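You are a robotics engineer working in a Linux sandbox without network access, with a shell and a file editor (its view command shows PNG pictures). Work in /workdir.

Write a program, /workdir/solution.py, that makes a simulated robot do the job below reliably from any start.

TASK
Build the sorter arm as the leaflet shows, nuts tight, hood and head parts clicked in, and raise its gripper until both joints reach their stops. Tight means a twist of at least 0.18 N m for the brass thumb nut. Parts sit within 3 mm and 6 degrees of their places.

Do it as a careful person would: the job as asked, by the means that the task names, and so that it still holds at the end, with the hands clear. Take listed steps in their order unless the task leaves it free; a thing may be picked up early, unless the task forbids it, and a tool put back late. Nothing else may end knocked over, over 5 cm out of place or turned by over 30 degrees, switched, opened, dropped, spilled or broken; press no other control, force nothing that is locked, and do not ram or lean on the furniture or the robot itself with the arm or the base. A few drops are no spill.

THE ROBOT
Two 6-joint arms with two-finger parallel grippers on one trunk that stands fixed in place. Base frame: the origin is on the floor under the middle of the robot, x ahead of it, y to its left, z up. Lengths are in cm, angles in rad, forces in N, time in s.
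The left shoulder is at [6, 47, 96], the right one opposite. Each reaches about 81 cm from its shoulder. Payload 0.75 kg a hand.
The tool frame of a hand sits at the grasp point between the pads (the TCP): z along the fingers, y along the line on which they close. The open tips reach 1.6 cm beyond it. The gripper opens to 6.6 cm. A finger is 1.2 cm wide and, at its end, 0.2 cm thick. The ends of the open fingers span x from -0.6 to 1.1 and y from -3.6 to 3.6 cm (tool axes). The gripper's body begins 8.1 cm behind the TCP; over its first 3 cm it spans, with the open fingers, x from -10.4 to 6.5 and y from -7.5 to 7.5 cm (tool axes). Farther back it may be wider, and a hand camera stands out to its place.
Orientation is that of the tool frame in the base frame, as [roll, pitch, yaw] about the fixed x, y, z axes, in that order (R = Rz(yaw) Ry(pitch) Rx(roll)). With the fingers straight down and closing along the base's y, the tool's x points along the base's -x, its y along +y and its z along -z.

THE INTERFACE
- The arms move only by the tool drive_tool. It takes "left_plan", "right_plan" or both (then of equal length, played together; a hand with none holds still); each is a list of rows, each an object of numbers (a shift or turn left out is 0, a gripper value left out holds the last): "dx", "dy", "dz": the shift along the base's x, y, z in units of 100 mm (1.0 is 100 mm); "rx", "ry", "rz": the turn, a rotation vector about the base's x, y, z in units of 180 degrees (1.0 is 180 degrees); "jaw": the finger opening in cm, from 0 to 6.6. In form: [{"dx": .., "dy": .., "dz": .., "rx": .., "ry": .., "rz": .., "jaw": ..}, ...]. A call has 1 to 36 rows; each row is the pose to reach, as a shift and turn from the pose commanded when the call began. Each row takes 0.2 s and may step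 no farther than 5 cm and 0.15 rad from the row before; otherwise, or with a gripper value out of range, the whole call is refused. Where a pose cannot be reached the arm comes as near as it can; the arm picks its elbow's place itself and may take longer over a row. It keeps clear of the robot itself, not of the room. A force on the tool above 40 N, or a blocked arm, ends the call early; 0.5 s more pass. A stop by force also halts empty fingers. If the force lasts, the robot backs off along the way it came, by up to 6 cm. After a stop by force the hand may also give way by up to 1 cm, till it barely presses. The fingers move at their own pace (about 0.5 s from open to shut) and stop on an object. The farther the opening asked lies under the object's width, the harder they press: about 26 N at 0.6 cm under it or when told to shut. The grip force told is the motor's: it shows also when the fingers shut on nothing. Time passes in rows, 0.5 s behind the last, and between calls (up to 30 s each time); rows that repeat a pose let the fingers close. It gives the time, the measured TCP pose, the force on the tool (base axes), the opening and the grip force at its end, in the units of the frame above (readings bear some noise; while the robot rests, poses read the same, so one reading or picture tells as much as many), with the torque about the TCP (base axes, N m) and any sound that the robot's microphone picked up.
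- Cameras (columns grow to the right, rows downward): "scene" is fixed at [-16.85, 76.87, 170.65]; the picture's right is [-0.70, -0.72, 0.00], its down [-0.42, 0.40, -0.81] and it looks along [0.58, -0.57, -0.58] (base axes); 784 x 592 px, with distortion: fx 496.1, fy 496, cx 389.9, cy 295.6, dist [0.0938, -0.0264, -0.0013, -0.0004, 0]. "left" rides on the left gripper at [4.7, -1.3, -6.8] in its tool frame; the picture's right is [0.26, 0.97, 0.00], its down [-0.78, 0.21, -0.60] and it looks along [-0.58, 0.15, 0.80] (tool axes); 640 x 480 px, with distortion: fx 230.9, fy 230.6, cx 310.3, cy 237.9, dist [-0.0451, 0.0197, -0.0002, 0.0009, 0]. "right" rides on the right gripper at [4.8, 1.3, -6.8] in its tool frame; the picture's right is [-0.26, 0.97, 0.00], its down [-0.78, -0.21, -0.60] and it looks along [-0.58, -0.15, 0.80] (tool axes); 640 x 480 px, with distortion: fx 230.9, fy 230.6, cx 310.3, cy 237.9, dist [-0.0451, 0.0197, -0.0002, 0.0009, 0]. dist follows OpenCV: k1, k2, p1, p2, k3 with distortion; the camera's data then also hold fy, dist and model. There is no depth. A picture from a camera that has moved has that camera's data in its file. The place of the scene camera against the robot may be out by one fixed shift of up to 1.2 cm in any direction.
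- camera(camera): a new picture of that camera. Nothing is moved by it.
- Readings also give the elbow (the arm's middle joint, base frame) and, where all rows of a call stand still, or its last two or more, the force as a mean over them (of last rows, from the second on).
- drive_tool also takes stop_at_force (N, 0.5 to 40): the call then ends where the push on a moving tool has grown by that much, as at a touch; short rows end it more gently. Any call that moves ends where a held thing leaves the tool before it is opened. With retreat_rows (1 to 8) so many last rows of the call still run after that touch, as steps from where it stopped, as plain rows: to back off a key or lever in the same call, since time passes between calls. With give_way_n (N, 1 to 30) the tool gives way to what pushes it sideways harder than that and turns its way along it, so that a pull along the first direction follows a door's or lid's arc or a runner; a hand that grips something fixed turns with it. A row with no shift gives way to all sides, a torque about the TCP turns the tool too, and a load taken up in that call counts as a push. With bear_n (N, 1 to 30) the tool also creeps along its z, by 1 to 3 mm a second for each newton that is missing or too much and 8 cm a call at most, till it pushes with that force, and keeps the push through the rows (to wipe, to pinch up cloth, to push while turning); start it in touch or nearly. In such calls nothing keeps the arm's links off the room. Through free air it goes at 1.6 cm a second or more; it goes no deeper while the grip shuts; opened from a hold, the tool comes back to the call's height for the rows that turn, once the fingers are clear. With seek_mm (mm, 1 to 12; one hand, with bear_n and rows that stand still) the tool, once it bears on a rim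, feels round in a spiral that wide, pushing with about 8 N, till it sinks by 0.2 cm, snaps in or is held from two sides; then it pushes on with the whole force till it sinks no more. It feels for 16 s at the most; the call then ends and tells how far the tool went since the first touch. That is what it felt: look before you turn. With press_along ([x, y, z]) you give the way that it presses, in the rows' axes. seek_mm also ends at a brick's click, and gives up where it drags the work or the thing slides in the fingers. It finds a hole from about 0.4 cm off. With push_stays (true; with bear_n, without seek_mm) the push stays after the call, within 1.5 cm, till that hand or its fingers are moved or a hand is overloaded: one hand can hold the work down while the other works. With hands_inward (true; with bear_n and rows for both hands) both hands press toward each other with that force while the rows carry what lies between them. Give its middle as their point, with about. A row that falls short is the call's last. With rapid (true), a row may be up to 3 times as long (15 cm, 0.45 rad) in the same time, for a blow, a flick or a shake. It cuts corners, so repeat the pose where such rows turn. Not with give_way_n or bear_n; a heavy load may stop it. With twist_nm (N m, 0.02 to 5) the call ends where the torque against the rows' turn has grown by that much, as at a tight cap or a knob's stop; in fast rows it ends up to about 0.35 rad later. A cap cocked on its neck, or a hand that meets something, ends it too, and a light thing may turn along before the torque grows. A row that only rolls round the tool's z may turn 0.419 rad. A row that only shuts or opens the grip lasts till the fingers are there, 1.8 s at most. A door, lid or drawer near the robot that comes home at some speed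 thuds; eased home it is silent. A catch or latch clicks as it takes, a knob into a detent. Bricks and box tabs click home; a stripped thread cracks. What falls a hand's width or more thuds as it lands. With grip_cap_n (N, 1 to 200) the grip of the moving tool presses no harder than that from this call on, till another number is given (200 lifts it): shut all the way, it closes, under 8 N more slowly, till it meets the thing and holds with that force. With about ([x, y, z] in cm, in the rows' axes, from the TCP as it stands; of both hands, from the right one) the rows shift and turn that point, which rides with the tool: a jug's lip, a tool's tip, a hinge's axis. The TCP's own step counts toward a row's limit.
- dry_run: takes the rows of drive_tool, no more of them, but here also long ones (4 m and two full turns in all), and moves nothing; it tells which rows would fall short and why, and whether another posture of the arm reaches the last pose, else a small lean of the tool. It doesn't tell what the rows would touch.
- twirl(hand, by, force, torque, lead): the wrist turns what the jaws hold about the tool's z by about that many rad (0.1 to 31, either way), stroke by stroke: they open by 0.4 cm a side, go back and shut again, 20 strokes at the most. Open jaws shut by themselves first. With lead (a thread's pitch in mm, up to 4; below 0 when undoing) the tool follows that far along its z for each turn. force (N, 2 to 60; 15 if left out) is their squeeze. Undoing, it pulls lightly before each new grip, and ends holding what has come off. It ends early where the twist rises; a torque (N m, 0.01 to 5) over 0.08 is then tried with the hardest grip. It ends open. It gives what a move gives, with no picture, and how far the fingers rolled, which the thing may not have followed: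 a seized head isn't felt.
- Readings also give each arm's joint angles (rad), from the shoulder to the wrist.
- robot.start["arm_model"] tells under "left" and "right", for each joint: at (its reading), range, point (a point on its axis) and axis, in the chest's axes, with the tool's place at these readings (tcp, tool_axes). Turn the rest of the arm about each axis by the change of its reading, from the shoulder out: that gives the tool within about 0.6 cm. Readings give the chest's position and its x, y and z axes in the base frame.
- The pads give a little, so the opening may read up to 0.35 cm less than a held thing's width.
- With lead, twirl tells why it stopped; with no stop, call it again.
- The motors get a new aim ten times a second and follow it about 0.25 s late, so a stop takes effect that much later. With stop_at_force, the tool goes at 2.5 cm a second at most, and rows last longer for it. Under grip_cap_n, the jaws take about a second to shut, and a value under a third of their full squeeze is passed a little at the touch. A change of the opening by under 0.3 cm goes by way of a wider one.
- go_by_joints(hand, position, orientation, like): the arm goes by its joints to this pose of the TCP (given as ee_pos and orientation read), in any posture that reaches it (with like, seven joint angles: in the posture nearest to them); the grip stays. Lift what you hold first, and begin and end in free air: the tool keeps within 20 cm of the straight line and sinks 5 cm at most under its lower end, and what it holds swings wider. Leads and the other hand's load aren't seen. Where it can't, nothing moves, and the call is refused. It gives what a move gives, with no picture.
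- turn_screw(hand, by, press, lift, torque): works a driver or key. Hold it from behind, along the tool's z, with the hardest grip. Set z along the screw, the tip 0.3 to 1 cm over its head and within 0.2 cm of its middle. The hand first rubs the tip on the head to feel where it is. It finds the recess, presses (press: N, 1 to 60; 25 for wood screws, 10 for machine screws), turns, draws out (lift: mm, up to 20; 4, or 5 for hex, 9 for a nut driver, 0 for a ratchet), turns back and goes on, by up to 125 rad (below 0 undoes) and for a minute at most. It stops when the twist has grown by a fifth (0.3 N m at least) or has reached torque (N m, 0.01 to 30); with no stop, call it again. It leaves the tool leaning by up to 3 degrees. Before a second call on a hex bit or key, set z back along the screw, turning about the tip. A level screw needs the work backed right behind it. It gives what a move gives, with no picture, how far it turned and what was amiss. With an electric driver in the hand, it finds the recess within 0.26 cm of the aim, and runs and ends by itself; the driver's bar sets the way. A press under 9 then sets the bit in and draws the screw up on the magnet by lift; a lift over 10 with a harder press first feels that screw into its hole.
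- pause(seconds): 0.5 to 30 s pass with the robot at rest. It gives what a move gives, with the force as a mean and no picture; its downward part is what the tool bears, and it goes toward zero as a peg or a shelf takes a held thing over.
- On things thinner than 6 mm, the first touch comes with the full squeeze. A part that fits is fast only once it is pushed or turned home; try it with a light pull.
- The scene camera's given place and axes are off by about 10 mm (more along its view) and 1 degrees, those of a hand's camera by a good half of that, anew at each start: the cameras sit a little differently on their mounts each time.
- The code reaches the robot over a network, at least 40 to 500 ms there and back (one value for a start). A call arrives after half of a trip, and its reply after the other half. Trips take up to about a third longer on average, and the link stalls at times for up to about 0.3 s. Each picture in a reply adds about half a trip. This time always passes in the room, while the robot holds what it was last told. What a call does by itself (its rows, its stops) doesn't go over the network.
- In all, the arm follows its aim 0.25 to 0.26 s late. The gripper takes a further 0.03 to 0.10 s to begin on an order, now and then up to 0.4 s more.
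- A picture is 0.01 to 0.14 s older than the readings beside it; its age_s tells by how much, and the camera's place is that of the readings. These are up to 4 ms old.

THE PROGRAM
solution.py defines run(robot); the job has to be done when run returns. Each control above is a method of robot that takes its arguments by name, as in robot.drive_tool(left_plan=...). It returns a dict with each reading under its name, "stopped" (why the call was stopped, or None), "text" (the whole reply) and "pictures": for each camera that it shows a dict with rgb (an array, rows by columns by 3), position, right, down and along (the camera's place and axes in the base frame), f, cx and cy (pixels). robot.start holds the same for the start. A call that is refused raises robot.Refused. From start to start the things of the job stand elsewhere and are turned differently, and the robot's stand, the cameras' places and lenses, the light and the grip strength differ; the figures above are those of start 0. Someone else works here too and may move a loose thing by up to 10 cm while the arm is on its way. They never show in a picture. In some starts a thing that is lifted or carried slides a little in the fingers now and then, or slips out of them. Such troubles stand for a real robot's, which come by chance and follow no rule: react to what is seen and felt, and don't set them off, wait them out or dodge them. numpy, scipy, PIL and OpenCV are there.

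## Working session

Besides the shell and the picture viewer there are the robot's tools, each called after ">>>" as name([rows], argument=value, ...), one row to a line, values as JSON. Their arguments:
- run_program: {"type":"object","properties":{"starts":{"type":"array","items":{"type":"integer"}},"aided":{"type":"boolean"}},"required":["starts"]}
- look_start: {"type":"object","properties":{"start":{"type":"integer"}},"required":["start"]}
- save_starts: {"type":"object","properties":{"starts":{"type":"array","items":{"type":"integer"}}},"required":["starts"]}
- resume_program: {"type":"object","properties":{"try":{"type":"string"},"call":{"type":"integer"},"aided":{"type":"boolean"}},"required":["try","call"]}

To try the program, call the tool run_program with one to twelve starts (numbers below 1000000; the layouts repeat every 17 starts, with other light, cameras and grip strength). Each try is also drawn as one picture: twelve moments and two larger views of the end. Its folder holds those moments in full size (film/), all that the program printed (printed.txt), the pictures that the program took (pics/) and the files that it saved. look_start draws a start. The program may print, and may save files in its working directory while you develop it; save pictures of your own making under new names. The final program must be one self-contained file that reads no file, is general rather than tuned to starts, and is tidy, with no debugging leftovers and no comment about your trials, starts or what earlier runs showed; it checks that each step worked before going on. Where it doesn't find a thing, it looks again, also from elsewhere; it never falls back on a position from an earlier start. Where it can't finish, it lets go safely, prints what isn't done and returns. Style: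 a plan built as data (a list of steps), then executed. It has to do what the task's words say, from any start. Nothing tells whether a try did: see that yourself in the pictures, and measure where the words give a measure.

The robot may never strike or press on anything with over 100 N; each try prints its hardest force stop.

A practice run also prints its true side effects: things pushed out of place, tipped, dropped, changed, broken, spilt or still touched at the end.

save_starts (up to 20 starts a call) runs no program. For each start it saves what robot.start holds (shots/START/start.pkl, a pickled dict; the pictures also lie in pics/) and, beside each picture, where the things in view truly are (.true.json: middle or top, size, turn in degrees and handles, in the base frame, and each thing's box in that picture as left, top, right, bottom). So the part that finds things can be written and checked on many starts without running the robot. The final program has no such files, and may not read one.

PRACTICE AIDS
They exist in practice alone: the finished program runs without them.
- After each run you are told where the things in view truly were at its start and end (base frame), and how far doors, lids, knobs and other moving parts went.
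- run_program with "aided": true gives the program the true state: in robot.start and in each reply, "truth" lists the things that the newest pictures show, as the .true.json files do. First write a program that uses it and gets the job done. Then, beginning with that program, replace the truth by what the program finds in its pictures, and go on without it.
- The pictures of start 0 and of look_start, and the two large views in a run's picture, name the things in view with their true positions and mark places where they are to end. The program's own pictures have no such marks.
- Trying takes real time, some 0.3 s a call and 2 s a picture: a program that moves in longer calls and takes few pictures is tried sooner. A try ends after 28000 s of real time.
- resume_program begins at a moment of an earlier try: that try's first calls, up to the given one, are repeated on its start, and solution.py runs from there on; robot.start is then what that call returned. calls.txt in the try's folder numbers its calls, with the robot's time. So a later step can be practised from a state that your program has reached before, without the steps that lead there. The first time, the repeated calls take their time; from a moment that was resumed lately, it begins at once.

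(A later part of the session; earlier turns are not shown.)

```bash
cd /workdir && cat src/g_plan.py
```

```text
# ---------------------------------------------------------------- choosing grasps and ways

BACKDROP = Solid([slab(PLAIN, [(18, 0), (40, 0), (40, 28), (35, 28)], 1, (-24, 24))])
TRUNK = Solid([peg(PLAIN, 0, 0, (60, 200), 10, 8), box(PLAIN, (-30, 18), 60, (78, 85))])
CHANCE = np.random.default_rng(0)
HOVER, PICK_HOVER, FREE, RELAY_COST = 1.5, 4.0, 2.0, 3.0
STROKE, NUT_OPEN, NUT_HOLD = 2.2, 3.5, np.array([0, 0, 1.2])
HOOK_SPOT, HOOK_CLEAR, HOOK_BEARING, BACKED_OFF = np.array([15.9, ARM_Y, HEAD_TOP - 0.4]), 0.9, 0.15, pose((0, 0, -8))
RESTS = [seat.place[:2] for seat in (BOARD_PINS, BATTERY_BAY, CRADLES[1], *STRAP_POSTS)] + [
    (x, y) for x in (2, 5, 8, 16) for y in (5.2, 6.6)]


@dataclass(frozen=True, eq=False)
class Grasp:
    """The tool's pose in the part's frame."""
    tool: np.ndarray
    width: float
    play: float
    lean: int
    cost: float

    @property
    def wide(self):
        return min(self.width + 1.3, WIDE_OPEN)

    @property
    def loose(self):
        return min(self.width + 0.6, WIDE_OPEN)


@functools.lru_cache(maxsize=None)
def grasps_of(kind):
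    """Each grip with the hand leaning about its closing line. A lean with the camera on top gives the better view."""
    grasps = []
    for grip in kind.grips:
        leans = [lean for lean in (0, 3, 6, 10, 15, 20, 25, 30, 35, 40, 45) if lean <= grip.lean]
        for yaw, flip, spot, lean in itertools.product(grip.yaws, (-90, 90), grip.spots, leans + [-a for a in leans[1:]]):
            axes = rot_z((yaw + flip) * DEG) @ DOWN @ rot_y(lean * DEG)
            tip = spot + 0.3 * axes[:, 2] * (1, 1, 0) + UP * abs(axes[2, 0]) * (0.6 if lean > 0 else 1.0)
            cost = grip.cost + 0.1 * grip.spots.index(spot) + abs(lean) / (60 if lean > 0 else 30) + (lean / 45) ** 2
            grasps.append(Grasp(pose(tip - TIP * axes[:, 2], axes), grip.width, grip.play, lean, cost))
    return sorted(grasps, key=lambda grasp: grasp.cost)


@functools.lru_cache(maxsize=None)
def turning_grasps(kind, posture, onward):
    """Grasps from between the side that is up and the one that is to come up, with the fingertips off the ground in both."""
    grasps, offsets = [], (-30, -15, 0, 15, 30) if onward is posture else (-10, -5, 0, 5, 10)
    for (width, spot, play), flip, offset in itertools.product(posture.pinches, (0, 180), offsets):
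        lean = round((posture.tilt + onward.tilt) / 2) + offset
        axes = rot_z(posture.heading * DEG) @ rot_y(lean * DEG) @ DOWN @ rot_z(flip * DEG)
        tool = pose(spot, axes) @ pose((-0.25, 0, 0.5 - TIP))
        for each in (posture, onward):
            tool = shifted(tool, max(0, 0.15 - kind.height_of(apply(tool, padded_fingers(width).corners), each).min()) * each.up)
        grasps.append(Grasp(tool, width, play, lean, abs(offset) / 45 + play))
    return grasps


class Room:
    """The obstacles, apart from one part that is being handled. The margins kept from them may be eased."""

    def __init__(self, bench, but=None, ease=0.0):
        self.desk, self.snags, self.ease = bench.desk, bench.snags, ease
        self.things = [bench.base, Thing(BACKDROP, pose(bench.base.frame[:3, 3])), Thing(TRUNK, pose()),
                       *(part for part in bench.parts if part is not but)]

    def finger_room(self, tool, gap):
        return clearance(padded_fingers(gap), tool, self.things)

    def body_room(self, arm, angles):
        tool, forearm = arm.tool_at(angles), np.linspace(*arm.chain.links(angles)[1:], 16)
        return min(clearance(HAND_BODY, tool, self.things), apply(tool, HAND_BODY.corners)[:, 2].min() - self.desk - 2,
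                   *(thing.solid.distance(apply(inv(thing.frame), forearm), 7).min() - 4 for thing in self.things))

    def cost(self, arm, tool, gap, rise, finger_margin):
        """How awkward it is to come down on that pose from rise above it (infinite: it can't be done)."""
        tools = [raised(tool, height) for height in (0, rise / 2, rise)]
        postures = [arm.angles_for(each) for each in tools]
        if any(angles is None for angles in postures):
            return math.inf
        body = finger = math.inf
        for each, angles in zip(tools, postures):
            body = min(body, self.body_room(arm, angles) + self.ease)
            finger = min(finger, self.finger_room(each, gap) + self.ease) if body > 0.4 else 0
            if body < 0.4 or finger < finger_margin:
                return math.inf
        for share in (0.12, 0.25, 0.37, 0.75):
            if finger_margin <= finger < 0.8:
                finger = min(finger, self.finger_room(raised(tool, share * rise), gap) + self.ease)
        if finger < finger_margin:
            return math.inf
        limits = np.minimum(postures[0] - JOINT_LOW, JOINT_HIGH - postures[0])[2:].min()
        stretch = max(map(arm.chain.stretch, tools))
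        return float(2 * ramp(body, 1.6, 0.4) + ramp(finger, finger_margin + 0.3, finger_margin)
                     + ramp(stretch, 57.5, 60.2) + 1.5 * ramp(stretch, 59.6, 60.2) + 2 * ramp(limits, 0.25, 0))

    def spare(self, arm, angles):
        """The clearance of the hand and of what it holds."""
        tool = arm.tool_at(angles)
        spare = min(self.body_room(arm, angles) + 0.5, self.finger_room(tool, round(arm.gap, 1)),
                    apply(tool, (0, 0, TIP))[2] - self.desk - 1)
        if arm.held:
            frame = tool @ arm.in_hand
            lowest = apply(frame, arm.held.solid.corners)[:, 2].min()
            spare = min(spare, clearance(arm.held.solid, frame, self.things), lowest - self.desk - 1)
        return spare

    def way_out(self, arm, start):
        """Joint angles along the straight line on which the hand gets clear soonest."""
        tool, first, ways = arm.tool_at(start), self.spare(arm, start), []
        for slope, heading in [(0, 0), *itertools.product((0.3, 0.9), np.arange(0, 360, 45) * DEG)]:
            path, spares = [start], [first]
            while len(path) < 8 and spares[-1] < FREE:
                angles = arm.angles_for(shifted(tool, 1.2 * len(path) * unit(rot_z(heading) @ (slope, 0, 1))))
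                if angles is None:
                    break
                path.append(angles)
                spares.append(min(self.spare(arm, angles), FREE))
            ways.append((sum(FREE - spare for spare in spares) + (9 - len(path)) * (FREE - spares[-1])
                         + 10 * (first - min(spares)) + slope, path))
            if not slope and spares[-1] >= FREE and len(path) < 4:
                break
        return min(ways, key=lambda way: way[0])[1]

    def way_is_free(self, arm, path, margin):
        ends = [(arm.tool_at(end)[:3, 3], self.spare(arm, end)) for end in (path[0], path[-1])]
        for first, second in zip(path, path[1:]):
            step = difference(arm.tool_at(second), arm.tool_at(first))
            count = int((norm(step[:3]) + 15 * np.abs(second - first).max()) / 2.5) + 1
            for angles in np.linspace(first, second, count + 1)[1:]:
                place = arm.tool_at(angles)[:3, 3]
                if self.spare(arm, angles) < min(margin, *(spare - 0.2 + 0.1 * norm(place - end) for end, spare in ends)):
                    return False
        return True

    def detour(self, arm, leave, enter):
        """Grows a tree of free moves from either of two ways out till the two can be joined."""
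        trees = [[path[:k + 1] for k in range(len(path))] for path in (leave, enter)]
        for count in range(1500):
            own, other = trees[count % 2], trees[1 - count % 2]
            branch = own[CHANCE.integers(len(own) // 2 if count % 8 > 1 else 0, len(own))]
            step = CHANCE.choice((0.5, 1, 1)) * CHANCE.normal((0, 0, 3, 0, 0, 0), (3, 3, 3, 0.12, 0.12, 0.2))
            via = arm.angles_for(nudged(arm.tool_at(branch[-1]), step))
            if via is not None and self.spare(arm, via) > 1.2 and self.way_is_free(arm, [branch[-1], via], 1.0):
                own.append(branch + [via])
                if self.way_is_free(arm, [via, other[-1][-1]], 1.0):
                    return trees[0][-1] + trees[1][-1][::-1]
        raise Trouble(f'no free way for the {arm.side} arm')

    def way(self, arm, goal):
        """Joint angles that lead to the goal: out into free air, across (higher up if need be) and in."""
        leave, enter = self.way_out(arm, arm.aim), self.way_out(arm, goal)
        ends = leave[-1], enter[-1]
        for margin in (FREE, 1.2, 0.6):
            for height, back in ((0, 0), (8, 0), (14, 0), (8, 8), (19, 0), (14, 8), (24, 0), (24, 8), (30, 4), (30, 12)):
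                vias = [arm.aloft(raised(tool, max(0.0, self.desk + height - tool[2, 3])), back) for tool in map(arm.tool_at, ends)]
                if all(via is not None for via in vias) and self.way_is_free(arm, [ends[0], *vias, ends[1]], margin):
                    return [*leave, *vias, *enter[::-1]]
        return self.detour(arm, leave, enter)


def canted(kind, grasp, angle):
    """The part tipped across the closing line, as little raised as keeps its lowest edge on the seat."""
    frame = pose(axes=rot(np.cross(grasp.tool[:3, 1], UP) * angle * DEG))
    return raised(frame, -apply(frame, kind.solid.corners)[:, 2].min()) if angle else frame


@dataclass(frozen=True)
class Landing:
    """A way to set a part down: into its seat, with the pose cant relative to it, or at a rest to be gripped anew."""
    cost: float
    arm: Arm
    grasp: Grasp
    cant: np.ndarray = None
    rest: np.ndarray = None


def landings(bench, room, seat, arms, grasps):
    """The ways to put a part into its seat, the best first; tipped ones only where the hand has no room otherwise."""
    frame, found = bench.base.frame @ seat.frame, []
    for angles in ((0,), (4, -4), (7, -7), (10, -10)):
        for arm, grasp, angle in itertools.product(arms, grasps, angles):
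            cant = canted(KINDS[seat.kind], grasp, angle)
            cost = room.cost(arm, frame @ cant @ grasp.tool, grasp.loose, seat.entry + HOVER, 0.05)
            if cost < math.inf:
                roll = arm.chain.sign * arm.angles_for(frame @ cant @ grasp.tool)[5]
                cost += (0.1 * abs(roll + STROKE) + max(roll, 0) + 0.1 * abs(grasp.lean)) * seat.threaded
                cost += bench.grudge(arm, grasp.tool[:3, 1])
                found.append(Landing(grasp.cost + cost + 0.3 * abs(angle), arm, grasp, cant))
        if any(landing.cost < 3.2 for landing in found):
            break
    return sorted(found, key=lambda landing: landing.cost)


def pick_cost(room, arm, kind, frame, grasp):
    """The cost of picking a part up with that grasp, and the part's pose to go by."""
    options = []
    for turn in turns_of(kind, frame):
        tool = turn @ grasp.tool
        angles = arm.angles_for(tool) if tool[2, 2] < -0.3 else None
        if angles is not None:
            snags = sum((tool[:3, 1] @ snag[:3, 1]) ** 2 for snag in room.snags if norm(snag[:3, 3] - tool[:3, 3]) < 2.5)
            options.append((0.15 * abs(angles[5]) + 0.5 * ramp(arm.chain.stretch(tool), 50, 60) + 5 * abs(tool[2, 1]) + 2 * snags, turn))
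    best = math.inf, None
    for cost, turn in sorted(options, key=lambda option: option[0]):
        if cost < best[0]:
            best = min(best, (cost + room.cost(arm, turn @ grasp.tool, grasp.wide, PICK_HOVER, 0.15), turn), key=lambda option: option[0])
    return best


@dataclass(frozen=True)
class Leg:
    """One pick: the arm, the grasp, the part's pose to go by, and where to set it down if it is to be gripped anew."""
    cost: float
    arm: Arm
    grasp: Grasp
    frame: np.ndarray
    rest: np.ndarray = None


NO_LEG = Leg(math.inf, None, None, None)


def direct_leg(room, kind, frame, options, limit=math.inf):
    best = NO_LEG
    for landing in options:
        if landing.cost < min(best.cost, limit):
            cost, turn = pick_cost(room, landing.arm, kind, frame, landing.grasp)
            best = min(best, Leg(landing.cost + cost, landing.arm, landing.grasp, turn, landing.rest), key=lambda leg: leg.cost)
    return best


def resting_poses(bench, room, kind, posture):
    """Poses in which a part lies safely on something flat on the base, each with a cost for a narrow footing."""
    bottom = kind.solid.corners[kind.solid.corners[:, 2] < 0.35].max(0)[:2] if posture is UPRIGHT else np.full(2, 2.0)
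    for (x, y), lying in itertools.product(RESTS, kind.lying(posture, 30)):
        frame = bench.base.frame @ pose((x, y, 0), lying[:3, :3] @ posture.axes.T)
        things = [(thing.solid, inv(frame) @ thing.frame) for thing in room.things]
        for footing, cost in ((1.3, 0), (0.72, 3)):
            half_x, half_y = np.minimum(0.9 * bottom, (1.3, footing))
            feet = np.r_[rectangle((-half_x, half_x), (-half_y, half_y), 12), [(0, 0, 12)]]
            heights = np.array([12 - cast_all([(solid, shifted(at, -foot)) for solid, at in things], -UP[None])[0][0] for foot in feet])
            if np.isfinite(heights).all() and np.ptp(heights) < 0.05:
                frame = bench.base.frame @ shifted(lying, (x, y, heights.min()))
                if clearance(kind.solid, raised(frame, 0.35), room.things) > 0.3:
                    yield cost, frame
                break


def desk_poses(room, part, posture):
    """Poses in that posture at the place where the part lies, if that is on the desk or a tray; each with a cost."""
    corners = apply(part.frame, part.solid.corners)
    place = np.r_[(corners.min(0) + corners.max(0))[:2] / 2, corners[:, 2].min()]
    frames = [shifted(lying, place) for lying in part.kind.lying(posture, 30) if place[2] < room.desk + 1.0]
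    return [(2.0, frame) for frame in frames if clearance(part.solid, frame, room.things) > 0.3]


def relay_leg(bench, room, part, options):
    """The best pick from which the part can be set down on the base, to go on to its seat from there."""
    picks = []
    for grasp, arm in itertools.product(grasps_of(part.kind), bench.arms):
        cost, turn = pick_cost(room, arm, part.kind, part.frame, grasp) if grasp.lean % 10 == 0 else (math.inf, None)
        if cost < math.inf:
            picks.append(Leg(grasp.cost + cost + bench.grudge(arm, grasp.tool[:3, 1]), arm, grasp, turn))
    picks.sort(key=lambda pick: pick.cost)
    best = NO_LEG
    for risk, rest in sorted(resting_poses(bench, room, part.kind, UPRIGHT), key=lambda each: each[0]) if picks else ():
        onward = risk + direct_leg(room, part.kind, rest, options, best.cost - risk - picks[0].cost - 0.3).cost
        for pick in picks:
            if onward + pick.cost < best.cost - 0.3:
                cost, turn = pick_cost(room, pick.arm, part.kind, rest, pick.grasp)
                best = min(best, Leg(onward + pick.cost + cost, pick.arm, pick.grasp, pick.frame, turn), key=lambda leg: leg.cost)
    return best


def turning_landings(bench, room, part, posture, onward, options):
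    """The ways to set a toppled part down in the posture onward, to go on from there by one of the options."""
    kind = part.kind
    rests = [*resting_poses(bench, room, kind, onward), *desk_poses(room, part, onward)]
    rests = sorted(((risk + direct_leg(room, kind, rest, options).cost, rest) for risk, rest in rests), key=lambda each: each[0])
    found = []
    for arm, grasp in itertools.product(bench.arms, turning_grasps(kind, posture, onward)):
        best, own = Landing(math.inf, arm, grasp), grasp.cost + bench.grudge(arm, grasp.tool[:3, 1]) + RELAY_COST
        for later, rest in rests:
            if own + later < best.cost - 0.5:
                cost, turn = pick_cost(room, arm, kind, rest, grasp)
                best = min(best, Landing(own + later + cost, arm, grasp, rest=turn), key=lambda landing: landing.cost)
        found.append(best)
    return sorted(found, key=lambda landing: landing.cost)


def righting_landings(bench, room, part, posture, options):
    """The ways to set a toppled part down a quarter turn nearer to upright."""
    onward = part.kind.righted(posture)
    options = options if onward is UPRIGHT else righting_landings(bench, room, part, onward, options)
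    return turning_landings(bench, room, part, posture, onward, options)


def plan_leg(bench, part, seat):
    """The next pick that brings the part nearer to its seat; with eased margins only if there is none without."""
    kind, posture = part.kind, lie_of(part.kind, part.frame)[0]
    options = landings(bench, Room(bench, part), seat, bench.arms, grasps_of(kind))
    if posture is not UPRIGHT:
        options = righting_landings(bench, Room(bench, part), part, posture, options)
    leg = NO_LEG
    for ease in (0, 0.3, 0.6) if options else ():
        room = Room(bench, part, ease)
        leg = direct_leg(room, kind, part.frame, options)
        if leg.cost > options[0].cost + RELAY_COST:
            if posture is UPRIGHT:
                relay = relay_leg(bench, room, part, options)
            else:
                relay = direct_leg(room, kind, part.frame, turning_landings(bench, room, part, posture, posture, options))
            leg = min(leg, replace(relay, cost=relay.cost + RELAY_COST / 2), key=lambda each: each.cost)
        if leg.cost < math.inf:
            return replace(leg, cost=leg.cost + 10 * ease)
    return leg


def best_of(options, trouble):
    """The cheapest of (cost, ...) options, without its cost."""
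    cost, *best = min(options, key=lambda option: option[0], default=(math.inf,))
    if cost == math.inf:
        raise Trouble(trouble)
    return best


def plan_press(bench, part):
    """The arm, and the pose in which its shut fingertips touch the middle of the part's top."""
    room = Room(bench, part)
    top = apply(part.frame, (0, 0, 12 - part.solid.cast(12 * UP, -UP[None])[0][0]))
    options = []
    for arm, yaw, lean in itertools.product(bench.arms, range(0, 360, 45), range(-30, 31, 10)):
        tool = pose(top, part.frame[:3, :3] @ rot_z(yaw * DEG) @ DOWN @ rot_y(lean * DEG)) @ pose((-0.6 * np.sign(lean), 0, -TIP))
        options.append((abs(lean) / 30 + room.cost(arm, tool, 0.0, 3.0, 0.1) + bench.grudge(arm, tool[:3, 1]), arm, tool))
    return best_of(options, 'no hand can press on it')


def spin_pose(seat_frame, axes, height=0.0):
    """The hand around a nut that is that high above its seat."""
    return pose(apply(seat_frame, (0, 0, 1.0 + 0.6 * height + 0.6 * norm(axes[:2, 2]))), axes) @ pose(-NUT_HOLD)


def plan_spin(bench, nut):
    """The arm, its axes at the start of a stroke and half the stroke, to turn a nut by the last joint alone.
    A hand that has to lean makes short strokes, in which its fingertips stay about level."""
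    room, frame, options = Room(bench, nut), bench.base.frame @ nut.seat.frame, []
    for arm, lean in itertools.product(bench.arms, range(19)):
        inward = unit((arm.chain.shoulder - frame[:3, 3]) * (1, 1, 0))
        tool = spin_pose(frame, rot(np.cross(UP, inward) * lean * DEG) @ rot_z(math.atan2(-inward[1], -inward[0])) @ DOWN)
        angles, stroke = arm.angles_for(tool), min(STROKE, 9 / max(lean, 1))
        if angles is not None:
            tool = tool @ pose(axes=rot_z(-stroke - arm.chain.sign * angles[5]))
            costs = [room.cost(arm, tool @ pose(axes=rot_z(roll)), NUT_OPEN, 2.4, 0.0) for roll in np.linspace(0, 2 * stroke, 7)]
            options.append((0.3 * lean + max(costs) + 2 * ramp(arm.chain.stretch(tool), 58, 60), arm, tool[:3, :3], stroke))
    return best_of(options, 'no hand can turn it')


def hook(base, axes, shares, sink=HOOK_CLEAR):
    """The open hand with its lower fingertip that far under the head's plate; it has those axes while the head is down."""
    tip = np.array([0.5, -np.sign(axes[2, 1]) * WIDE_OPEN / 2, TIP])
    return base @ lifted(shares)[1] @ pose(HOOK_SPOT - sink * UP, axes) @ pose(-tip)


def lift_path(shares, count):
    """The shares of the joints on the way to their stops: the upper arm gives way first."""
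    between = np.array([1, shares[1]])
    return [*np.linspace(shares, between, count + 1), *np.linspace(between, np.ones(2), count + 1)[1:]]


def plan_lift(bench):
    """The arm, and its axes on the base, to lift the head from the front or from a side."""
    room, base, options = Room(bench), bench.base.frame, []
    for arm, swing, dip, flip in itertools.product(bench.arms, range(-90, 91, 15), (5, 10, 15), (90, -90)):
        axes = rot_z((180 + swing) * DEG) @ rot_y((90 + dip) * DEG) @ rot_z(flip * DEG)
        tools = [hook(base, axes, shares) for shares in lift_path(bench.shares, 2)]
        tools = [tools[0] @ BACKED_OFF, *tools, hook(base, axes, np.ones(2), -3), tools[-1] @ BACKED_OFF]
        postures = [arm.angles_for(tool) for tool in tools]
        if all(angles is not None for angles in postures) and np.abs(np.diff(postures, axis=0)).max() < 0.9:
            body = min(room.body_room(arm, angles) for angles in postures)
            finger = room.finger_room(tools[1], WIDE_OPEN)
            limits = min(np.minimum(angles - JOINT_LOW, JOINT_HIGH - angles).min() for angles in postures)
            if body > 0.8 and finger > 0.3:
                cost = abs(dip - 10) / 15 + 2 * ramp(body, 2.5, 0.8) + 2 * ramp(finger, 0.7, 0.3) + 2 * ramp(limits, 0.3, 0)
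                stretches = [arm.chain.stretch(tool) for tool in tools]
                cost += 1.5 * ramp(max(stretches), 45, 60) + 3 * ramp(min(stretches), 39, 30)
                options.append((cost + bench.grudge(arm, axes[:, 2]), arm, axes))
    return best_of(options, 'no hand reaches the head')
```

```bash
cd /workdir && sed -n 1,330p src/h_skills.py
```

```text
# ---------------------------------------------------------------- skills

# Poses to look from: (ahead, aside, heading, lean), for the base from the robot and for the parts from the base.
LOOKOUTS = ((26, 20, 0, 15), (22, 10, 0, 22), (33, 28, -25, 8), (30, 14, 0, 3))
SURVEYS = (((-15, 7, 0, 0), (-11, 26, 0, 12), (-1, 44, -90, 0), (-11, 47, 0, 12), (-1, 24, 90, 0)),
           ((-16, 10, -35, 0), (-16, 36, 0, 15), (-3, 56, -70, 0), (-5, 32, 0, 0), (-8, 38, 70, 0)),
           ((-18, 22, 0, 10), (-8, 36, -110, 0), (-16, 58, 0, 10), (3, 46, 30, 10)))
CLOSE_VIEWS = sorted(itertools.product((9, 12, 15, 19, 24), (0, 15, 30)), key=lambda view: view[0] + view[1] / 7)
OFFSETS = 0.04 * np.array([(x, y, 0) for x in range(-7, 8) for y in range(-7, 8)])
PICK_TOLERANCE = np.array([0.2, 0.3, 0.2, 0.06, 0.06, 0.08])
# Twists as read at the wrist, which adds about 0.03 N m of its own friction.
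LIGHT_GRIP, SNUG, TIGHT, WELL_TIGHT = 10, 0.1, 0.225, 0.265


def stance(arm, place, heading, lean):
    """A pose to look from, as near to that place as the arm reaches."""
    tool = pose(place, rot_z(heading * DEG) @ rot_y(-lean * DEG) @ DOWN)
    for _ in range(60):
        if arm.angles_for(tool) is not None and arm.chain.stretch(tool) < 59:
            return tool
        tool = shifted(tool, unit((arm.chain.shoulder - tool[:3, 3]) * (1, 1, 0)))
    raise Trouble(f'the {arm.side} arm has no pose to look from')


def squared(grasp, in_hand):
    """The part's pose in the hand once the fingers have centred it and turned it square."""
    frame = pose(axes=rot(np.cross(in_hand[:3, :3] @ grasp.tool[:3, 1], (0, 1, 0)))) @ in_hand
    return shifted(frame, (0, -apply(frame, grasp.tool[:3, 3])[1], 0))


def likeliest_offset(misses):
    """Where a guide most likely lies from its expected place, if a part didn't go in at these offsets."""
    def bell(middle, spread):
        return np.exp(-0.5 * ((OFFSETS[:, :2] - middle) ** 2).sum(1) / spread ** 2)
    return OFFSETS[np.prod([bell(0, 0.15)] + [1 - 0.7 * bell(miss, 0.08) for miss in misses], axis=0).argmax()]


def sits(step, seat):
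    """Whether a part with that step from its seat is in it."""
    return norm(step[:2]) < 0.3 + 0.7 * seat.threaded and step[2] < 0.45 + seat.entry * seat.threaded and norm(step[3:]) < 6 * DEG


def off_nut(arm, goal):
    return apply(arm.tool, NUT_HOLD) - apply(goal, NUT_HOLD)


def nearest_turn(kind, frame, like):
    return min(turns_of(kind, frame), key=lambda turn: norm(difference(turn, like)[3:]))


class Worker(Bench):
    def __init__(self, robot):
        super().__init__(robot)
        self.views, self.attempt, self.patience = [], 0, 0
        self.origin = self.lost_at = self.choice = None
        self.base_known = self.base_hidden = self.pushed = False

    # -- getting about

    def move(self, arm, tool, jaw=None):
        angles = arm.angles_for(tool)
        if angles is None:
            raise Trouble(f'the {arm.side} arm does not reach')
        stopped = arm.follow(Room(self, arm.held).way(arm, angles) if self.base_known else [angles], jaw=jaw)
        if stopped:
            raise Trouble(stopped)

    def park(self, arm):
        home = stance(arm, (26, 40 * arm.sign, 106), 0, 0)
        if norm(difference(arm.tool, home)[:3]) > 6:
            self.move(arm, home)

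    def travel(self, arm, tool, jaw=None):
        self.park(self.arms[arm is self.arms[0]])
        self.move(arm, tool, jaw)

    # -- finding things

    def lookout(self, arm, ahead, aside, heading, lean):
        return stance(arm, (ahead, aside * arm.sign + 3, 105), heading * arm.sign, lean)

    def place_cameras(self):
        """Learns how each camera sits on its hand; against other backgrounds too if the fingers don't stand out."""
        for arm in self.arms:
            fits = []
            for place in LOOKOUTS:
                self.move(arm, self.lookout(arm, *place), WIDE_OPEN)
                fits.append(fit_mount(self.look(arm, wide=True)))
                note('mount', arm.side, fits[-1].score, inv(fits[-1].frame)[:3, 3])  # dev
                if fits[-1].score > 0.8:
                    break
            best = max(fits, key=lambda fit: fit.score)
            if best.score < 0.7 - 0.1 * self.attempt:
                raise Trouble(f'the {arm.side} camera does not show its fingers clearly')
            arm.mount = inv(best.frame)
            self.move(arm, self.lookout(arm, *LOOKOUTS[0]))

    def find_base(self):
        for place in LOOKOUTS:
            for arm in self.arms:
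                self.move(arm, self.lookout(arm, *place), WIDE_OPEN)
            self.views = [self.look(arm, wide=True) for arm in self.arms]
            for view in self.views:
                if self.base_known and self.sight_base(view) or self.search_base(view):
                    self.base_known = True
            if self.base_known:
                return
        raise Trouble('the base is not to be seen')

    def can_look_from(self, arm, tool):
        return Room(self, arm.held).spare(arm, arm.angles_for(tool)) > 1.5

    def find_base_again(self):
        for place, arm in itertools.product(LOOKOUTS, self.arms):
            if not arm.held and self.can_look_from(arm, self.lookout(arm, *place)):
                self.travel(arm, self.lookout(arm, *place), WIDE_OPEN)
                view = self.look(arm)
                fit = self.fit_base(view)
                if self.sight_base(view) if fit and fit.score > 0.55 else self.search_base(view):
                    return
        raise Trouble('the base is not to be seen')

    def sweep(self, arm, places):
        """Looks over the desk on that arm's side of the base."""
        views = []
        for ahead, aside, heading, lean in places:
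            x, y = self.base.frame[:2, 3]
            self.travel(arm, stance(arm, (x + ahead, y + aside * arm.sign, 100), heading * arm.sign, lean), WIDE_OPEN)
            views.append(self.look(arm, wide=True))
            self.sight_base(views[-1])
        return views

    def survey(self):
        for places in SURVEYS[:2]:
            if self.missing():
                self.views += [view for arm in self.arms for view in self.sweep(arm, places)]
                self.take_stock(self.views)
                note('stock', len(self.parts), *[p.kind.name for p in self.parts if check_truth(self, p) > 1.5])  # dev
        self.views = []

    def search_seat(self, seat):
        """Looks whether a part that was lost lies in its seat."""
        kind = KINDS[seat.kind]
        for landing in landings(self, Room(self), seat, self.arms, grasps_of(kind))[:1]:
            arm, part = landing.arm, Thing(kind.solid, self.base.frame @ seat.frame, kind)
            self.parts.append(part)
            self.travel(arm, raised(part.frame @ landing.cant @ landing.grasp.tool, seat.entry + HOVER), landing.grasp.wide)
            view = self.look(arm)
            self.sight_base(view)
            fit = self.sight_part(view, part, 1.2)
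            note(' in seat?', fit and fit.merit, self.offset_of(part, seat), true_error(self, part, seat.frame))  # dev
            if not fit or fit.merit < 0.45:
                self.parts.remove(part)
            elif sits(self.offset_of(part, seat), seat):
                self.register(part, seat)

    def look_round(self, place):
        """Close views of a place on the desk or the base, from up to three sides."""
        views, middle = [], np.r_[place[:2], self.desk + 2]
        arms = sorted(self.arms, key=lambda arm: abs(norm(arm.chain.shoulder - middle) - 45))
        for turn in (0, -75, 75):
            for (distance, lean), arm in itertools.product(CLOSE_VIEWS, arms):
                heading = math.atan2(*(middle - arm.chain.shoulder)[1::-1])
                tool = pose(middle, rot_z(heading) @ rot_y(-lean * DEG) @ rot_z(turn * DEG) @ DOWN) @ pose((0, 0, -distance))
                if arm.angles_for(tool) is not None and arm.chain.stretch(tool) < 59 and self.can_look_from(arm, raised(tool, -1)):
                    self.travel(arm, tool, WIDE_OPEN)
                    views.append(self.look(arm))
                    self.sight_base(views[-1])
                    break
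        return views

    def search(self, seat):
        """Looks for a missing part, first where it was lost. What turns up in a wide view is looked at again from close by."""
        kind, lost_at, self.lost_at = KINDS[seat.kind], self.lost_at, None
        if lost_at is not None and norm((lost_at - apply(self.base.frame, seat.place))[:2]) < 6:
            self.search_seat(seat)
        if lost_at is not None and kind in self.missing():
            self.take_stock(self.look_round(lost_at), astray=True, least=0.5)
        arms = self.arms[::-1] if lost_at is not None and lost_at[1] < self.base.frame[1, 3] else self.arms
        views = {arm: [] for arm in arms}
        for places, arm in itertools.product(SURVEYS, arms):
            if kind in self.missing():
                views[arm] += self.sweep(arm, places)
                self.parts = [part for part in self.parts
                              if part.seat or self.weigh(views[arm], part.kind, part.frame, [self.base])[0] > 0.25]
                count = len(self.parts)
                self.take_stock(views[arm], astray=True)
                for part in self.parts[count:]:
                    close = self.look_round(part.frame[:3, 3])
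                    self.parts.remove(part)
                    self.take_stock(views[arm] + close, astray=True)
                note('stock', len(self.parts), *[p.kind.name for p in self.parts if check_truth(self, p) > 1.5])  # dev
        if not self.loose(kind) and not self.part_in(seat):
            raise Trouble(f'the {kind.name} is not to be seen')

    def lose(self, part, trouble):
        self.parts.remove(part)
        self.lost_at = part.frame[:3, 3]
        self.renew_landmarks()
        raise Trouble(f'the {part.kind.name} {trouble}')

    def doubt(self, part, trouble):
        """Gives up a part's supposed pose, which will count for less in the next search."""
        self.mistakes.append((part.kind, lie_of(part.kind, part.frame)[0], part.frame[:3, 3]))
        self.lose(part, trouble)

    def close_look(self, arm, part, slack):
        view = self.look(arm)
        fit = self.sight_part(view, part, slack)
        if not fit:
            self.doubt(part, 'is not where it was')
        return view, fit

    # -- taking and placing

    def pick(self, part, leg):
        arm, grasp = leg.arm, leg.grasp
        part.frame, self.choice = leg.frame, (arm, grasp.tool[:3, 1])
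        self.travel(arm, raised(part.frame @ grasp.tool, PICK_HOVER), grasp.wide)
        self.close_look(arm, part, 1.2)
        if tilt_of(inv(leg.frame) @ part.frame) > 10 * DEG and part.surprises < 2:
            part.surprises += 1
            raise Trouble(f'the {part.kind.name} lies tilted')
        arm.glide(raised(part.frame @ grasp.tool, PICK_HOVER - 1.5), raised(part.frame @ grasp.tool, 1.8))
        view, fit = self.close_look(arm, part, 0.4)
        self.check_turn(view, part, fit)
        for _ in range(3):
            goal = part.frame @ grasp.tool
            arm.settle(raised(goal, 1.5), 0.12, 2)
            arm.glide(goal, free=False)
            view, fit = self.close_look(arm, part, 0.25)
            error = difference(inv(part.frame @ grasp.tool) @ arm.tool, np.eye(4))
            note(' at', fit.merit, error)  # dev
            if (np.abs(error) < PICK_TOLERANCE).all():
                break
            if error[2] < -0.4 and abs(error[1]) < 0.35:
                arm.rise(0.6)
                arm.grip(grasp.width + 0.5)
        self.check_turn(view, part, fit)
        if (np.abs(error) > min(2 + 0.5 * self.attempt, 5) * PICK_TOLERANCE).any():
            self.snags.append(goal)
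            raise Trouble(f'the fingers do not get round the {part.kind.name}')
        arm.grip(0.0)
        if not -0.45 < arm.gap - grasp.width < grasp.play:
            note(' gap', arm.gap - grasp.width)  # dev
            arm.grip(grasp.wide)
            raise Trouble(f'the fingers did not close on the {part.kind.name}')
        arm.hold(part, grasp, squared(grasp, inv(arm.tool) @ part.frame))
        self.origin, self.patience = part.frame, len(self.setbacks) + 2
        part.sureness = min(part.sureness, 10 if part.astray else 40)
        arm.rise(PICK_HOVER)
        self.check_hold(arm)
        self.sight_held(self.look(arm))
        note(' held', self.held_fit.merit, self.held_fit.step, arm.gap - grasp.width)  # dev

    def check_hold(self, arm):
        part = arm.held
        if part and arm.gap < arm.grasp.width - 0.7:
            part.frame, arm.held = arm.tool @ arm.in_hand, None
            self.lose(part, 'slipped out of the fingers')

    def sight_work(self, arm, target, touching=False):
        """Looks at the base and the held part; gives the part's step from its target in the base's frame."""
        self.check_hold(arm)
        view = self.look(arm)
        base = self.fit_base(view) if touching else self.sight_base(view)
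        if not (base or touching or self.base_hidden):
            self.base_hidden = True
            raise Trouble('the base is not where it was')
        self.sight_held(view)
        frame = view.eye @ base.frame if touching and base and base.score > 0.45 else self.base.frame
        error = difference(inv(frame) @ arm.held.frame, target)
        note('  touch' if touching else '  see', base and base.score, self.held_fit.merit, error, true_error(self, arm.held, target), f'F{arm.force[2]:.0f}')  # dev
        return error

    def tool_for(self, arm, target, height=0.0):
        return raised(self.base.frame @ target @ inv(arm.in_hand), height)

    def align(self, arm, target, height):
        for _ in range(3):
            arm.settle(self.tool_for(arm, target, height))
            before = self.tool_for(arm, target)
            self.sight_work(arm, target)
            if norm(difference(self.tool_for(arm, target), before) * (1, 1, 0.5, 6, 6, 6)) < 0.12:
                break

    def lower(self, arm, target, entry, sunk, play=0.7, snaps=False):
        """Brings the held part down to within play of its target and less than sunk above it, through guides that
        begin at entry. One that should snap in, and doesn't under a light push, is set in anew a few times."""
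        self.travel(arm, self.tool_for(arm, target, entry + HOVER))
        self.sight_work(arm, target)
        clicks, misses = self.clicks, []
        for _ in range(7):
            aim = shifted(target, likeliest_offset(misses) * min(1.0, play / 0.4))
            self.align(arm, aim, entry + 0.6)
            arm.touch_down(self.tool_for(arm, aim, entry - 0.4), entry + 0.6)
            error = self.sight_work(arm, target, touching=True)
            inside = error[2] < sunk and norm(error[:2]) < play
            if inside and snaps:
                self.push_home(arm, self.tool_for(arm, target), clicks + 1, 13 + 4 * len(misses))
            if self.clicks > clicks or inside and (not snaps or len(misses) > 3):
                return
            misses.append(error[:2])
            arm.relax()
            if self.clicks > clicks:
                return
        raise Trouble(f'the {arm.held.kind.name} does not go into its place')

    def let_go(self, arm):
        arm.relax()
        arm.held.frame = arm.tool @ arm.in_hand
        arm.grip(max(arm.gap, arm.grasp.width) + 0.6)
        arm.held = None
        if arm.rise(3.0):
            arm.rise(2.0)

    def set_down(self, arm, frame):
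        """Sets the held part down in about that pose."""
        goal = frame @ inv(arm.in_hand)
        self.travel(arm, raised(goal, 2.0))
        self.check_hold(arm)
        arm.touch_down(raised(goal, 0.2), 1.2)
        self.let_go(arm)

    def is_filled(self, seat):
        """Whether a part sits there, once any missing part of that kind has been looked for."""
        if not self.part_in(seat) and KINDS[seat.kind] in self.missing():
            self.search(seat)
```

```bash
cd /workdir && sed -n 330,630p src/h_skills.py
```

```text
            self.search(seat)
        return self.part_in(seat) is not None

    def landings_for(self, arm, seat):
        """The ways into the seat with the part held as it is; with eased margins only if there are none without."""
        grasp = replace(arm.grasp, tool=inv(arm.in_hand))
        return next(filter(None, (landings(self, Room(self, arm.held, ease), seat, [arm], [grasp]) for ease in (0, 0.12, 0.25))), [])

    def fetch(self, seat):
        """Gets a part for the seat into a hand that can put it there, if need be by way of a rest on the base."""
        kind = KINDS[seat.kind]
        for arm in self.arms:
            if arm.held:
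                if arm.grasp in grasps_of(kind) and self.landings_for(arm, seat) and len(self.setbacks) < self.patience:
                    return self.landings_for(arm, seat)[0]
                self.set_down(arm, self.origin)
        parts = self.loose(kind)
        for _ in range(5):
            leg, part = min(((plan_leg(self, part, seat), part) for part in parts), key=lambda each: each[0].cost)
            if leg.cost == math.inf:
                self.doubt(part, 'lies where no hand can take it')
            note(seat.kind, leg.arm.side, describe(leg.grasp), leg.cost, 'relay' * (leg.rest is not None))  # dev
            self.pick(part, leg)
            if leg.rest is not None and clearance(part.solid, leg.rest, [Thing(self.landmarks, self.base.frame)]) > 0.3:
                self.set_down(leg.arm, leg.rest)
            elif leg.rest is not None:
                self.lower(leg.arm, inv(self.base.frame) @ leg.rest, 0.5, 0.3)
                self.let_go(leg.arm)
            elif self.landings_for(leg.arm, seat):
                return self.landings_for(leg.arm, seat)[0]
            else:
                self.setbacks.append(self.choice)
                self.set_down(leg.arm, self.origin)
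            parts = [part]
        raise Trouble(f'no hand can bring the {kind.name} to its place')

    def offset_of(self, part, seat):
        return difference(nearest_turn(part.kind, inv(self.base.frame) @ part.frame, seat.frame), seat.frame)

    def inspect(self, arm, part, seat):
        """Looks at a part that is on the base; gives its step from the seat, or None if it isn't seen there."""
        view = self.look(arm)
        self.sight_base(view)
        fit = self.sight_part(view, part, 0.3)
        note(' done', fit and fit.merit, self.offset_of(part, seat), true_error(self, part, seat.frame))  # dev
        return fit and self.offset_of(part, seat)

    def register(self, part, seat):
        """Notes the part as being in its seat, where its guides leave it little play."""
        play = np.array([0.1, 0.1, 0, 0, 0, 0.02])
        step = np.clip(self.offset_of(part, seat), -play, play + (0, 0, seat.entry * seat.threaded, 0, 0, 0))
        part.frame, part.seat = self.base.frame @ nudged(seat.frame, step), seat
        self.renew_landmarks()

    def put(self, seat):
        if self.is_filled(seat):
            return
        landing = self.fetch(seat)
        arm, part = landing.arm, landing.arm.held
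        mark('held')  # dev
        self.lower(arm, seat.frame @ landing.cant, seat.entry, seat.sunk, snaps=seat.clicks and not tilt_of(landing.cant))
        self.let_go(arm)
        part.frame = self.base.frame @ seat.frame
        step = self.inspect(arm, part, seat)
        if step is None:
            self.lose(part, 'is not seen in its place')
        if not sits(step, seat):
            part.astray = True
            raise Trouble(f'the {seat.kind} does not sit in its place')
        self.register(part, seat)

    # -- fastening

    def push_home(self, arm, goal, clicks, force=28):
        """Pushes on beneath the goal, ever harder, till so many parts have clicked in."""
        for depth in np.arange(0.4, 3.3, 0.4):
            if self.clicks >= clicks or arm.force[2] > force or arm.glide(raised(goal, -depth), pace=0.6, free=False):
                break
            note('  push', depth, arm.force, difference(arm.tool, goal))  # dev

    def click(self, seat):
        """Presses on the part, and then on those before it, till each of them has been heard to click in.
        If that fails twice, the part is taken out and set in anew."""
        self.put(seat)
        parts = [part for part in self.parts if part.seat and part.seat.clicks]
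        for part in sorted(parts, key=lambda part: norm(np.subtract(part.seat.place, seat.place))):
            if self.clicks < len(parts):
                arm, goal = plan_press(self, part)
                self.choice = arm, goal[:3, 1]
                note('press', part.kind.name, arm.side, tilt_of(goal @ pose(axes=DOWN)) / DEG)  # dev
                self.travel(arm, raised(goal, 2.5), 0.0)
                self.sight_base(self.look(arm))
                arm, goal = plan_press(self, part)
                arm.settle(raised(goal, 0.8), 0.15)
                self.push_home(arm, raised(goal, 0.2), self.clicks + 1)
                arm.glide(raised(goal, 2.5))
        if self.clicks < len(parts):
            if self.attempt % 2:
                self.part_in(seat).seat = None
                self.renew_landmarks()
            raise Trouble(f'the {seat.kind} does not click in')

    def tips_above(self, arm, seat):
        """How far the fingers keep above the strap under a nut."""
        return apply(inv(self.base.frame @ seat.frame) @ arm.tool, fingers(2.5).corners)[:, 2].min()

    def start_nut(self, seat):
        """Sets a nut on its stud and turns it, pressing lightly, till it withstands a light pull."""
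        if self.is_filled(seat):
            return
        arm = self.fetch(seat).arm
        nut, top = arm.held, raised(seat.frame, seat.entry - 0.1)
        mark('held')  # dev
        self.lower(arm, top, 0.1, 0.25, 0.19)
        say(self, arm, 'on', seat)  # dev
        while arm.rolled < STROKE - 0.3 and self.tips_above(arm, seat) > 0.25:
            stopped = arm.roll(min(STROKE / 4, STROKE - arm.rolled), twist_nm=0.15)
            say(self, arm, 'first', seat)  # dev
            if stopped:
                break
        self.check_hold(arm)
        arm.hold(nut, arm.grasp, inv(arm.tool) @ self.base.frame @ top)
        self.sight_work(arm, top, touching=True)
        arm.relax()
        say(self, arm, 'relaxed', seat)  # dev
        arm.follow([arm.aloft(raised(arm.tool, 0.6))], 0.6, free=False)
        say(self, arm, 'pulled', seat)  # dev
        step = self.sight_work(arm, top, touching=True)
        if norm(step[:2]) > 0.25 or step[2] > 0.2:
            raise Trouble('the nut does not take the thread')
        self.let_go(arm)
        nut.frame = self.base.frame @ top
        self.register(nut, seat)

    def nut_height(self, arm, nut):
        frame, seat = inv(self.base.frame) @ nut.frame, nut.seat
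        step = self.inspect(arm, nut, seat)
        if step is None or norm(step[:2]) > 0.5:
            nut.frame, nut.surprises = self.base.frame @ frame, nut.surprises + 1
            if nut.surprises > 3:
                self.lose(nut, 'is not on its stud')
            raise Trouble('the nut is not seen on its stud')
        self.register(nut, seat)
        return step[2]

    def tighten(self, seat):
        """Runs the nut down in strokes with a light grip, then draws it tight with a hard one."""
        self.start_nut(seat)
        nut = self.part_in(seat)
        arm, axes, stroke = plan_spin(self, nut)
        self.stud = seat  # dev
        note('spin', arm.side, tilt_of(pose(axes=axes @ DOWN)) / DEG, stroke)  # dev

        def poise():
            return spin_pose(self.base.frame @ seat.frame, axes, self.offset_of(nut, seat)[2])

        self.travel(arm, raised(poise(), 2.0), NUT_OPEN)
        resists, wanted = False, WELL_TIGHT
        for _ in range(int(25 / stroke) + 12):
            height, goal = self.nut_height(arm, nut), poise()
            self.surround(arm, goal)
            if resists and height < 0.3:
                twist = self.draw_tight(arm, goal, wanted)
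                if twist > wanted:
                    self.release_nut(arm, goal)
                    arm.rise(3.0)
                    return
                resists = twist > SNUG
                wanted = max(TIGHT, wanted - 0.01 * (twist > TIGHT - 0.04))
            else:
                resists = self.run_down(arm, goal, stroke)
            self.release_nut(arm, goal)
            arm.roll(-stroke - arm.rolled)
        raise Trouble('the nut does not get tight')

    def surround(self, arm, goal):
        """Brings the open fingers round the nut and lets the arm rest there."""
        for _ in range(4):
            offset = off_nut(arm, goal)
            if norm(offset[:2]) < 0.18 and -0.25 < offset[2] < 0.18:
                break
            arm.settle(goal, 0.1)
            arm.relax(arm.aim)

    def has_nut(self, arm, goal):
        return arm.gap > 2.3 and norm(off_nut(arm, goal) * (1, 1, 0.8)) < 0.35

    def run_down(self, arm, goal, stroke):
        """Makes one stroke with a light grip; tells whether the nut resists."""
        arm.grip(0.0, LIGHT_GRIP)
        say(self, arm, 'shut', self.stud)  # dev
        while self.has_nut(arm, goal) and arm.rolled < 0.8 * stroke:
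            stopped = arm.roll(min(STROKE / 2, stroke - arm.rolled), twist_nm=SNUG)
            say(self, arm, 'roll', self.stud)  # dev
            if stopped or arm.twist > SNUG:
                return True
        return False

    def draw_tight(self, arm, goal, wanted):
        """Turns on in small steps with the hardest grip, till the nut withstands the wanted twist or the fingers slip.
        Gives the highest twist that lasted over three readings."""
        arm.grip(0.0)
        twists, best = [0.0, 0.0], 0.0
        while best <= wanted and len(twists) < 22 and self.has_nut(arm, goal) and not arm.roll(0.03, rest=4):
            note('  tight', f'{arm.angles[5]:.3f} lag {arm.angles[5] - arm.aim[5]:.3f} tw {arm.twist:.3f}', arm.gap, arm.force, off_nut(arm, goal) * 10)  # dev
            twists.append(arm.twist)
            best = max(best, np.mean(twists[-3:]))
            if arm.twist < best - 0.12 or len(twists) > 10 and best < 0.7 * SNUG:
                break
        arm.relax()
        return best

    def release_nut(self, arm, goal):
        """Opens the fingers; if they have strayed from the nut, they get above it."""
        if arm.gap < 2.0:
            arm.rise(1.8)
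        arm.grip(NUT_OPEN)
        if norm(off_nut(arm, goal)[:2]) > 0.35 and off_nut(arm, goal)[2] < 1.0:
            arm.rise(1.8)

    # -- raising

    def push_to_stops(self, arm, axes):
        """Pushes on beyond the end of the lift till the hand gets no farther, and no harder than the base stays put."""
        normal = (self.base.frame @ lifted(1)[1])[:3, 2]
        end, stalls = hook(self.base.frame, axes, np.ones(2), HOOK_BEARING), 0
        for distance in np.arange(0.3, 2.8, 0.3):
            before = arm.tool
            stopped = arm.glide(hook(self.base.frame, axes, np.ones(2), HOOK_BEARING - distance), pace=0.6, free=False)
            gain, beyond = (normal @ difference(arm.tool, reference)[:3] for reference in (before, end))
            stalls = stalls + 1 if gain < 0.1 else 0
            self.look(arm)  # dev
            note(' over', distance, arm.force, gain, beyond, joints_now())  # dev
            if stopped or beyond > 0.7 or beyond > -0.5 and (stalls > 2 or stalls and norm(arm.force) > 13):
                break

    def lift_arm(self):
        """Hooks a finger under the head and lifts it till the stops hold it back."""
        arm, axes = plan_lift(self)
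        self.choice = arm, axes[:, 2]
        note('lift', arm.side, axes[:, 2], axes[2, 1])  # dev

        def tool(shares, sink=HOOK_CLEAR):
            return hook(self.base.frame, axes, shares, sink)

        for backing in (BACKED_OFF, pose((0, 0, -4))):
            self.travel(arm, tool(self.shares) @ backing, WIDE_OPEN)
            view = self.look(arm)
            self.sight_base(view)
            if self.sight_head(view) < 0.4 and self.pushed:
                return
        mark('side')  # dev
        arm.settle(tool(self.shares) @ backing, 0.2, 2)
        if arm.glide(tool(self.shares)):
            raise Trouble('the finger does not get under the head')
        self.look(arm)  # dev
        note(' under', arm.force, difference(arm.tool, tool(self.shares)), joints_now())  # dev
        self.pushed = not arm.glide(*(tool(shares, HOOK_BEARING) for shares in lift_path(self.shares, 8)), pace=1.0, free=False)
        if self.pushed:
            self.push_to_stops(arm, axes)
            self.move_joints(np.ones(2))
        else:
            self.sight_head(self.look(arm))
        arm.relax()
        arm.glide(tool(self.shares), tool(self.shares) @ BACKED_OFF)
        view = self.look(arm)
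        self.sight_base(view)
        if not self.pushed or self.sight_head(view) > 0.5:
            raise Trouble('the head is not seen at the top')

    # -- after trouble

    def recover(self):
        """Notes what was tried, and makes sure of what the hands hold and of where the base is."""
        if self.choice:
            self.setbacks.append(self.choice)
        self.choice = None if not any(arm.held for arm in self.arms) else self.choice
        for arm in self.arms:
            self.check_hold(arm)
        if self.base_known:
            self.calibration.loosen_base(0.15)
            fits = (self.sight_base(self.look(arm)) for arm in self.arms)
            if not any(fit and fit.score > 0.55 and fit.found > 60 for fit in fits):
                self.find_base_again()

    def stand_clear(self):
        for arm in self.arms:
            if arm.held and self.attempt < 4:
                self.set_down(arm, self.origin)
            elif arm.held:
                arm.touch_down(arm.tool, arm.tool[2, 3] - self.desk)
                self.let_go(arm)
        for arm in self.arms:
            self.park(arm)
```

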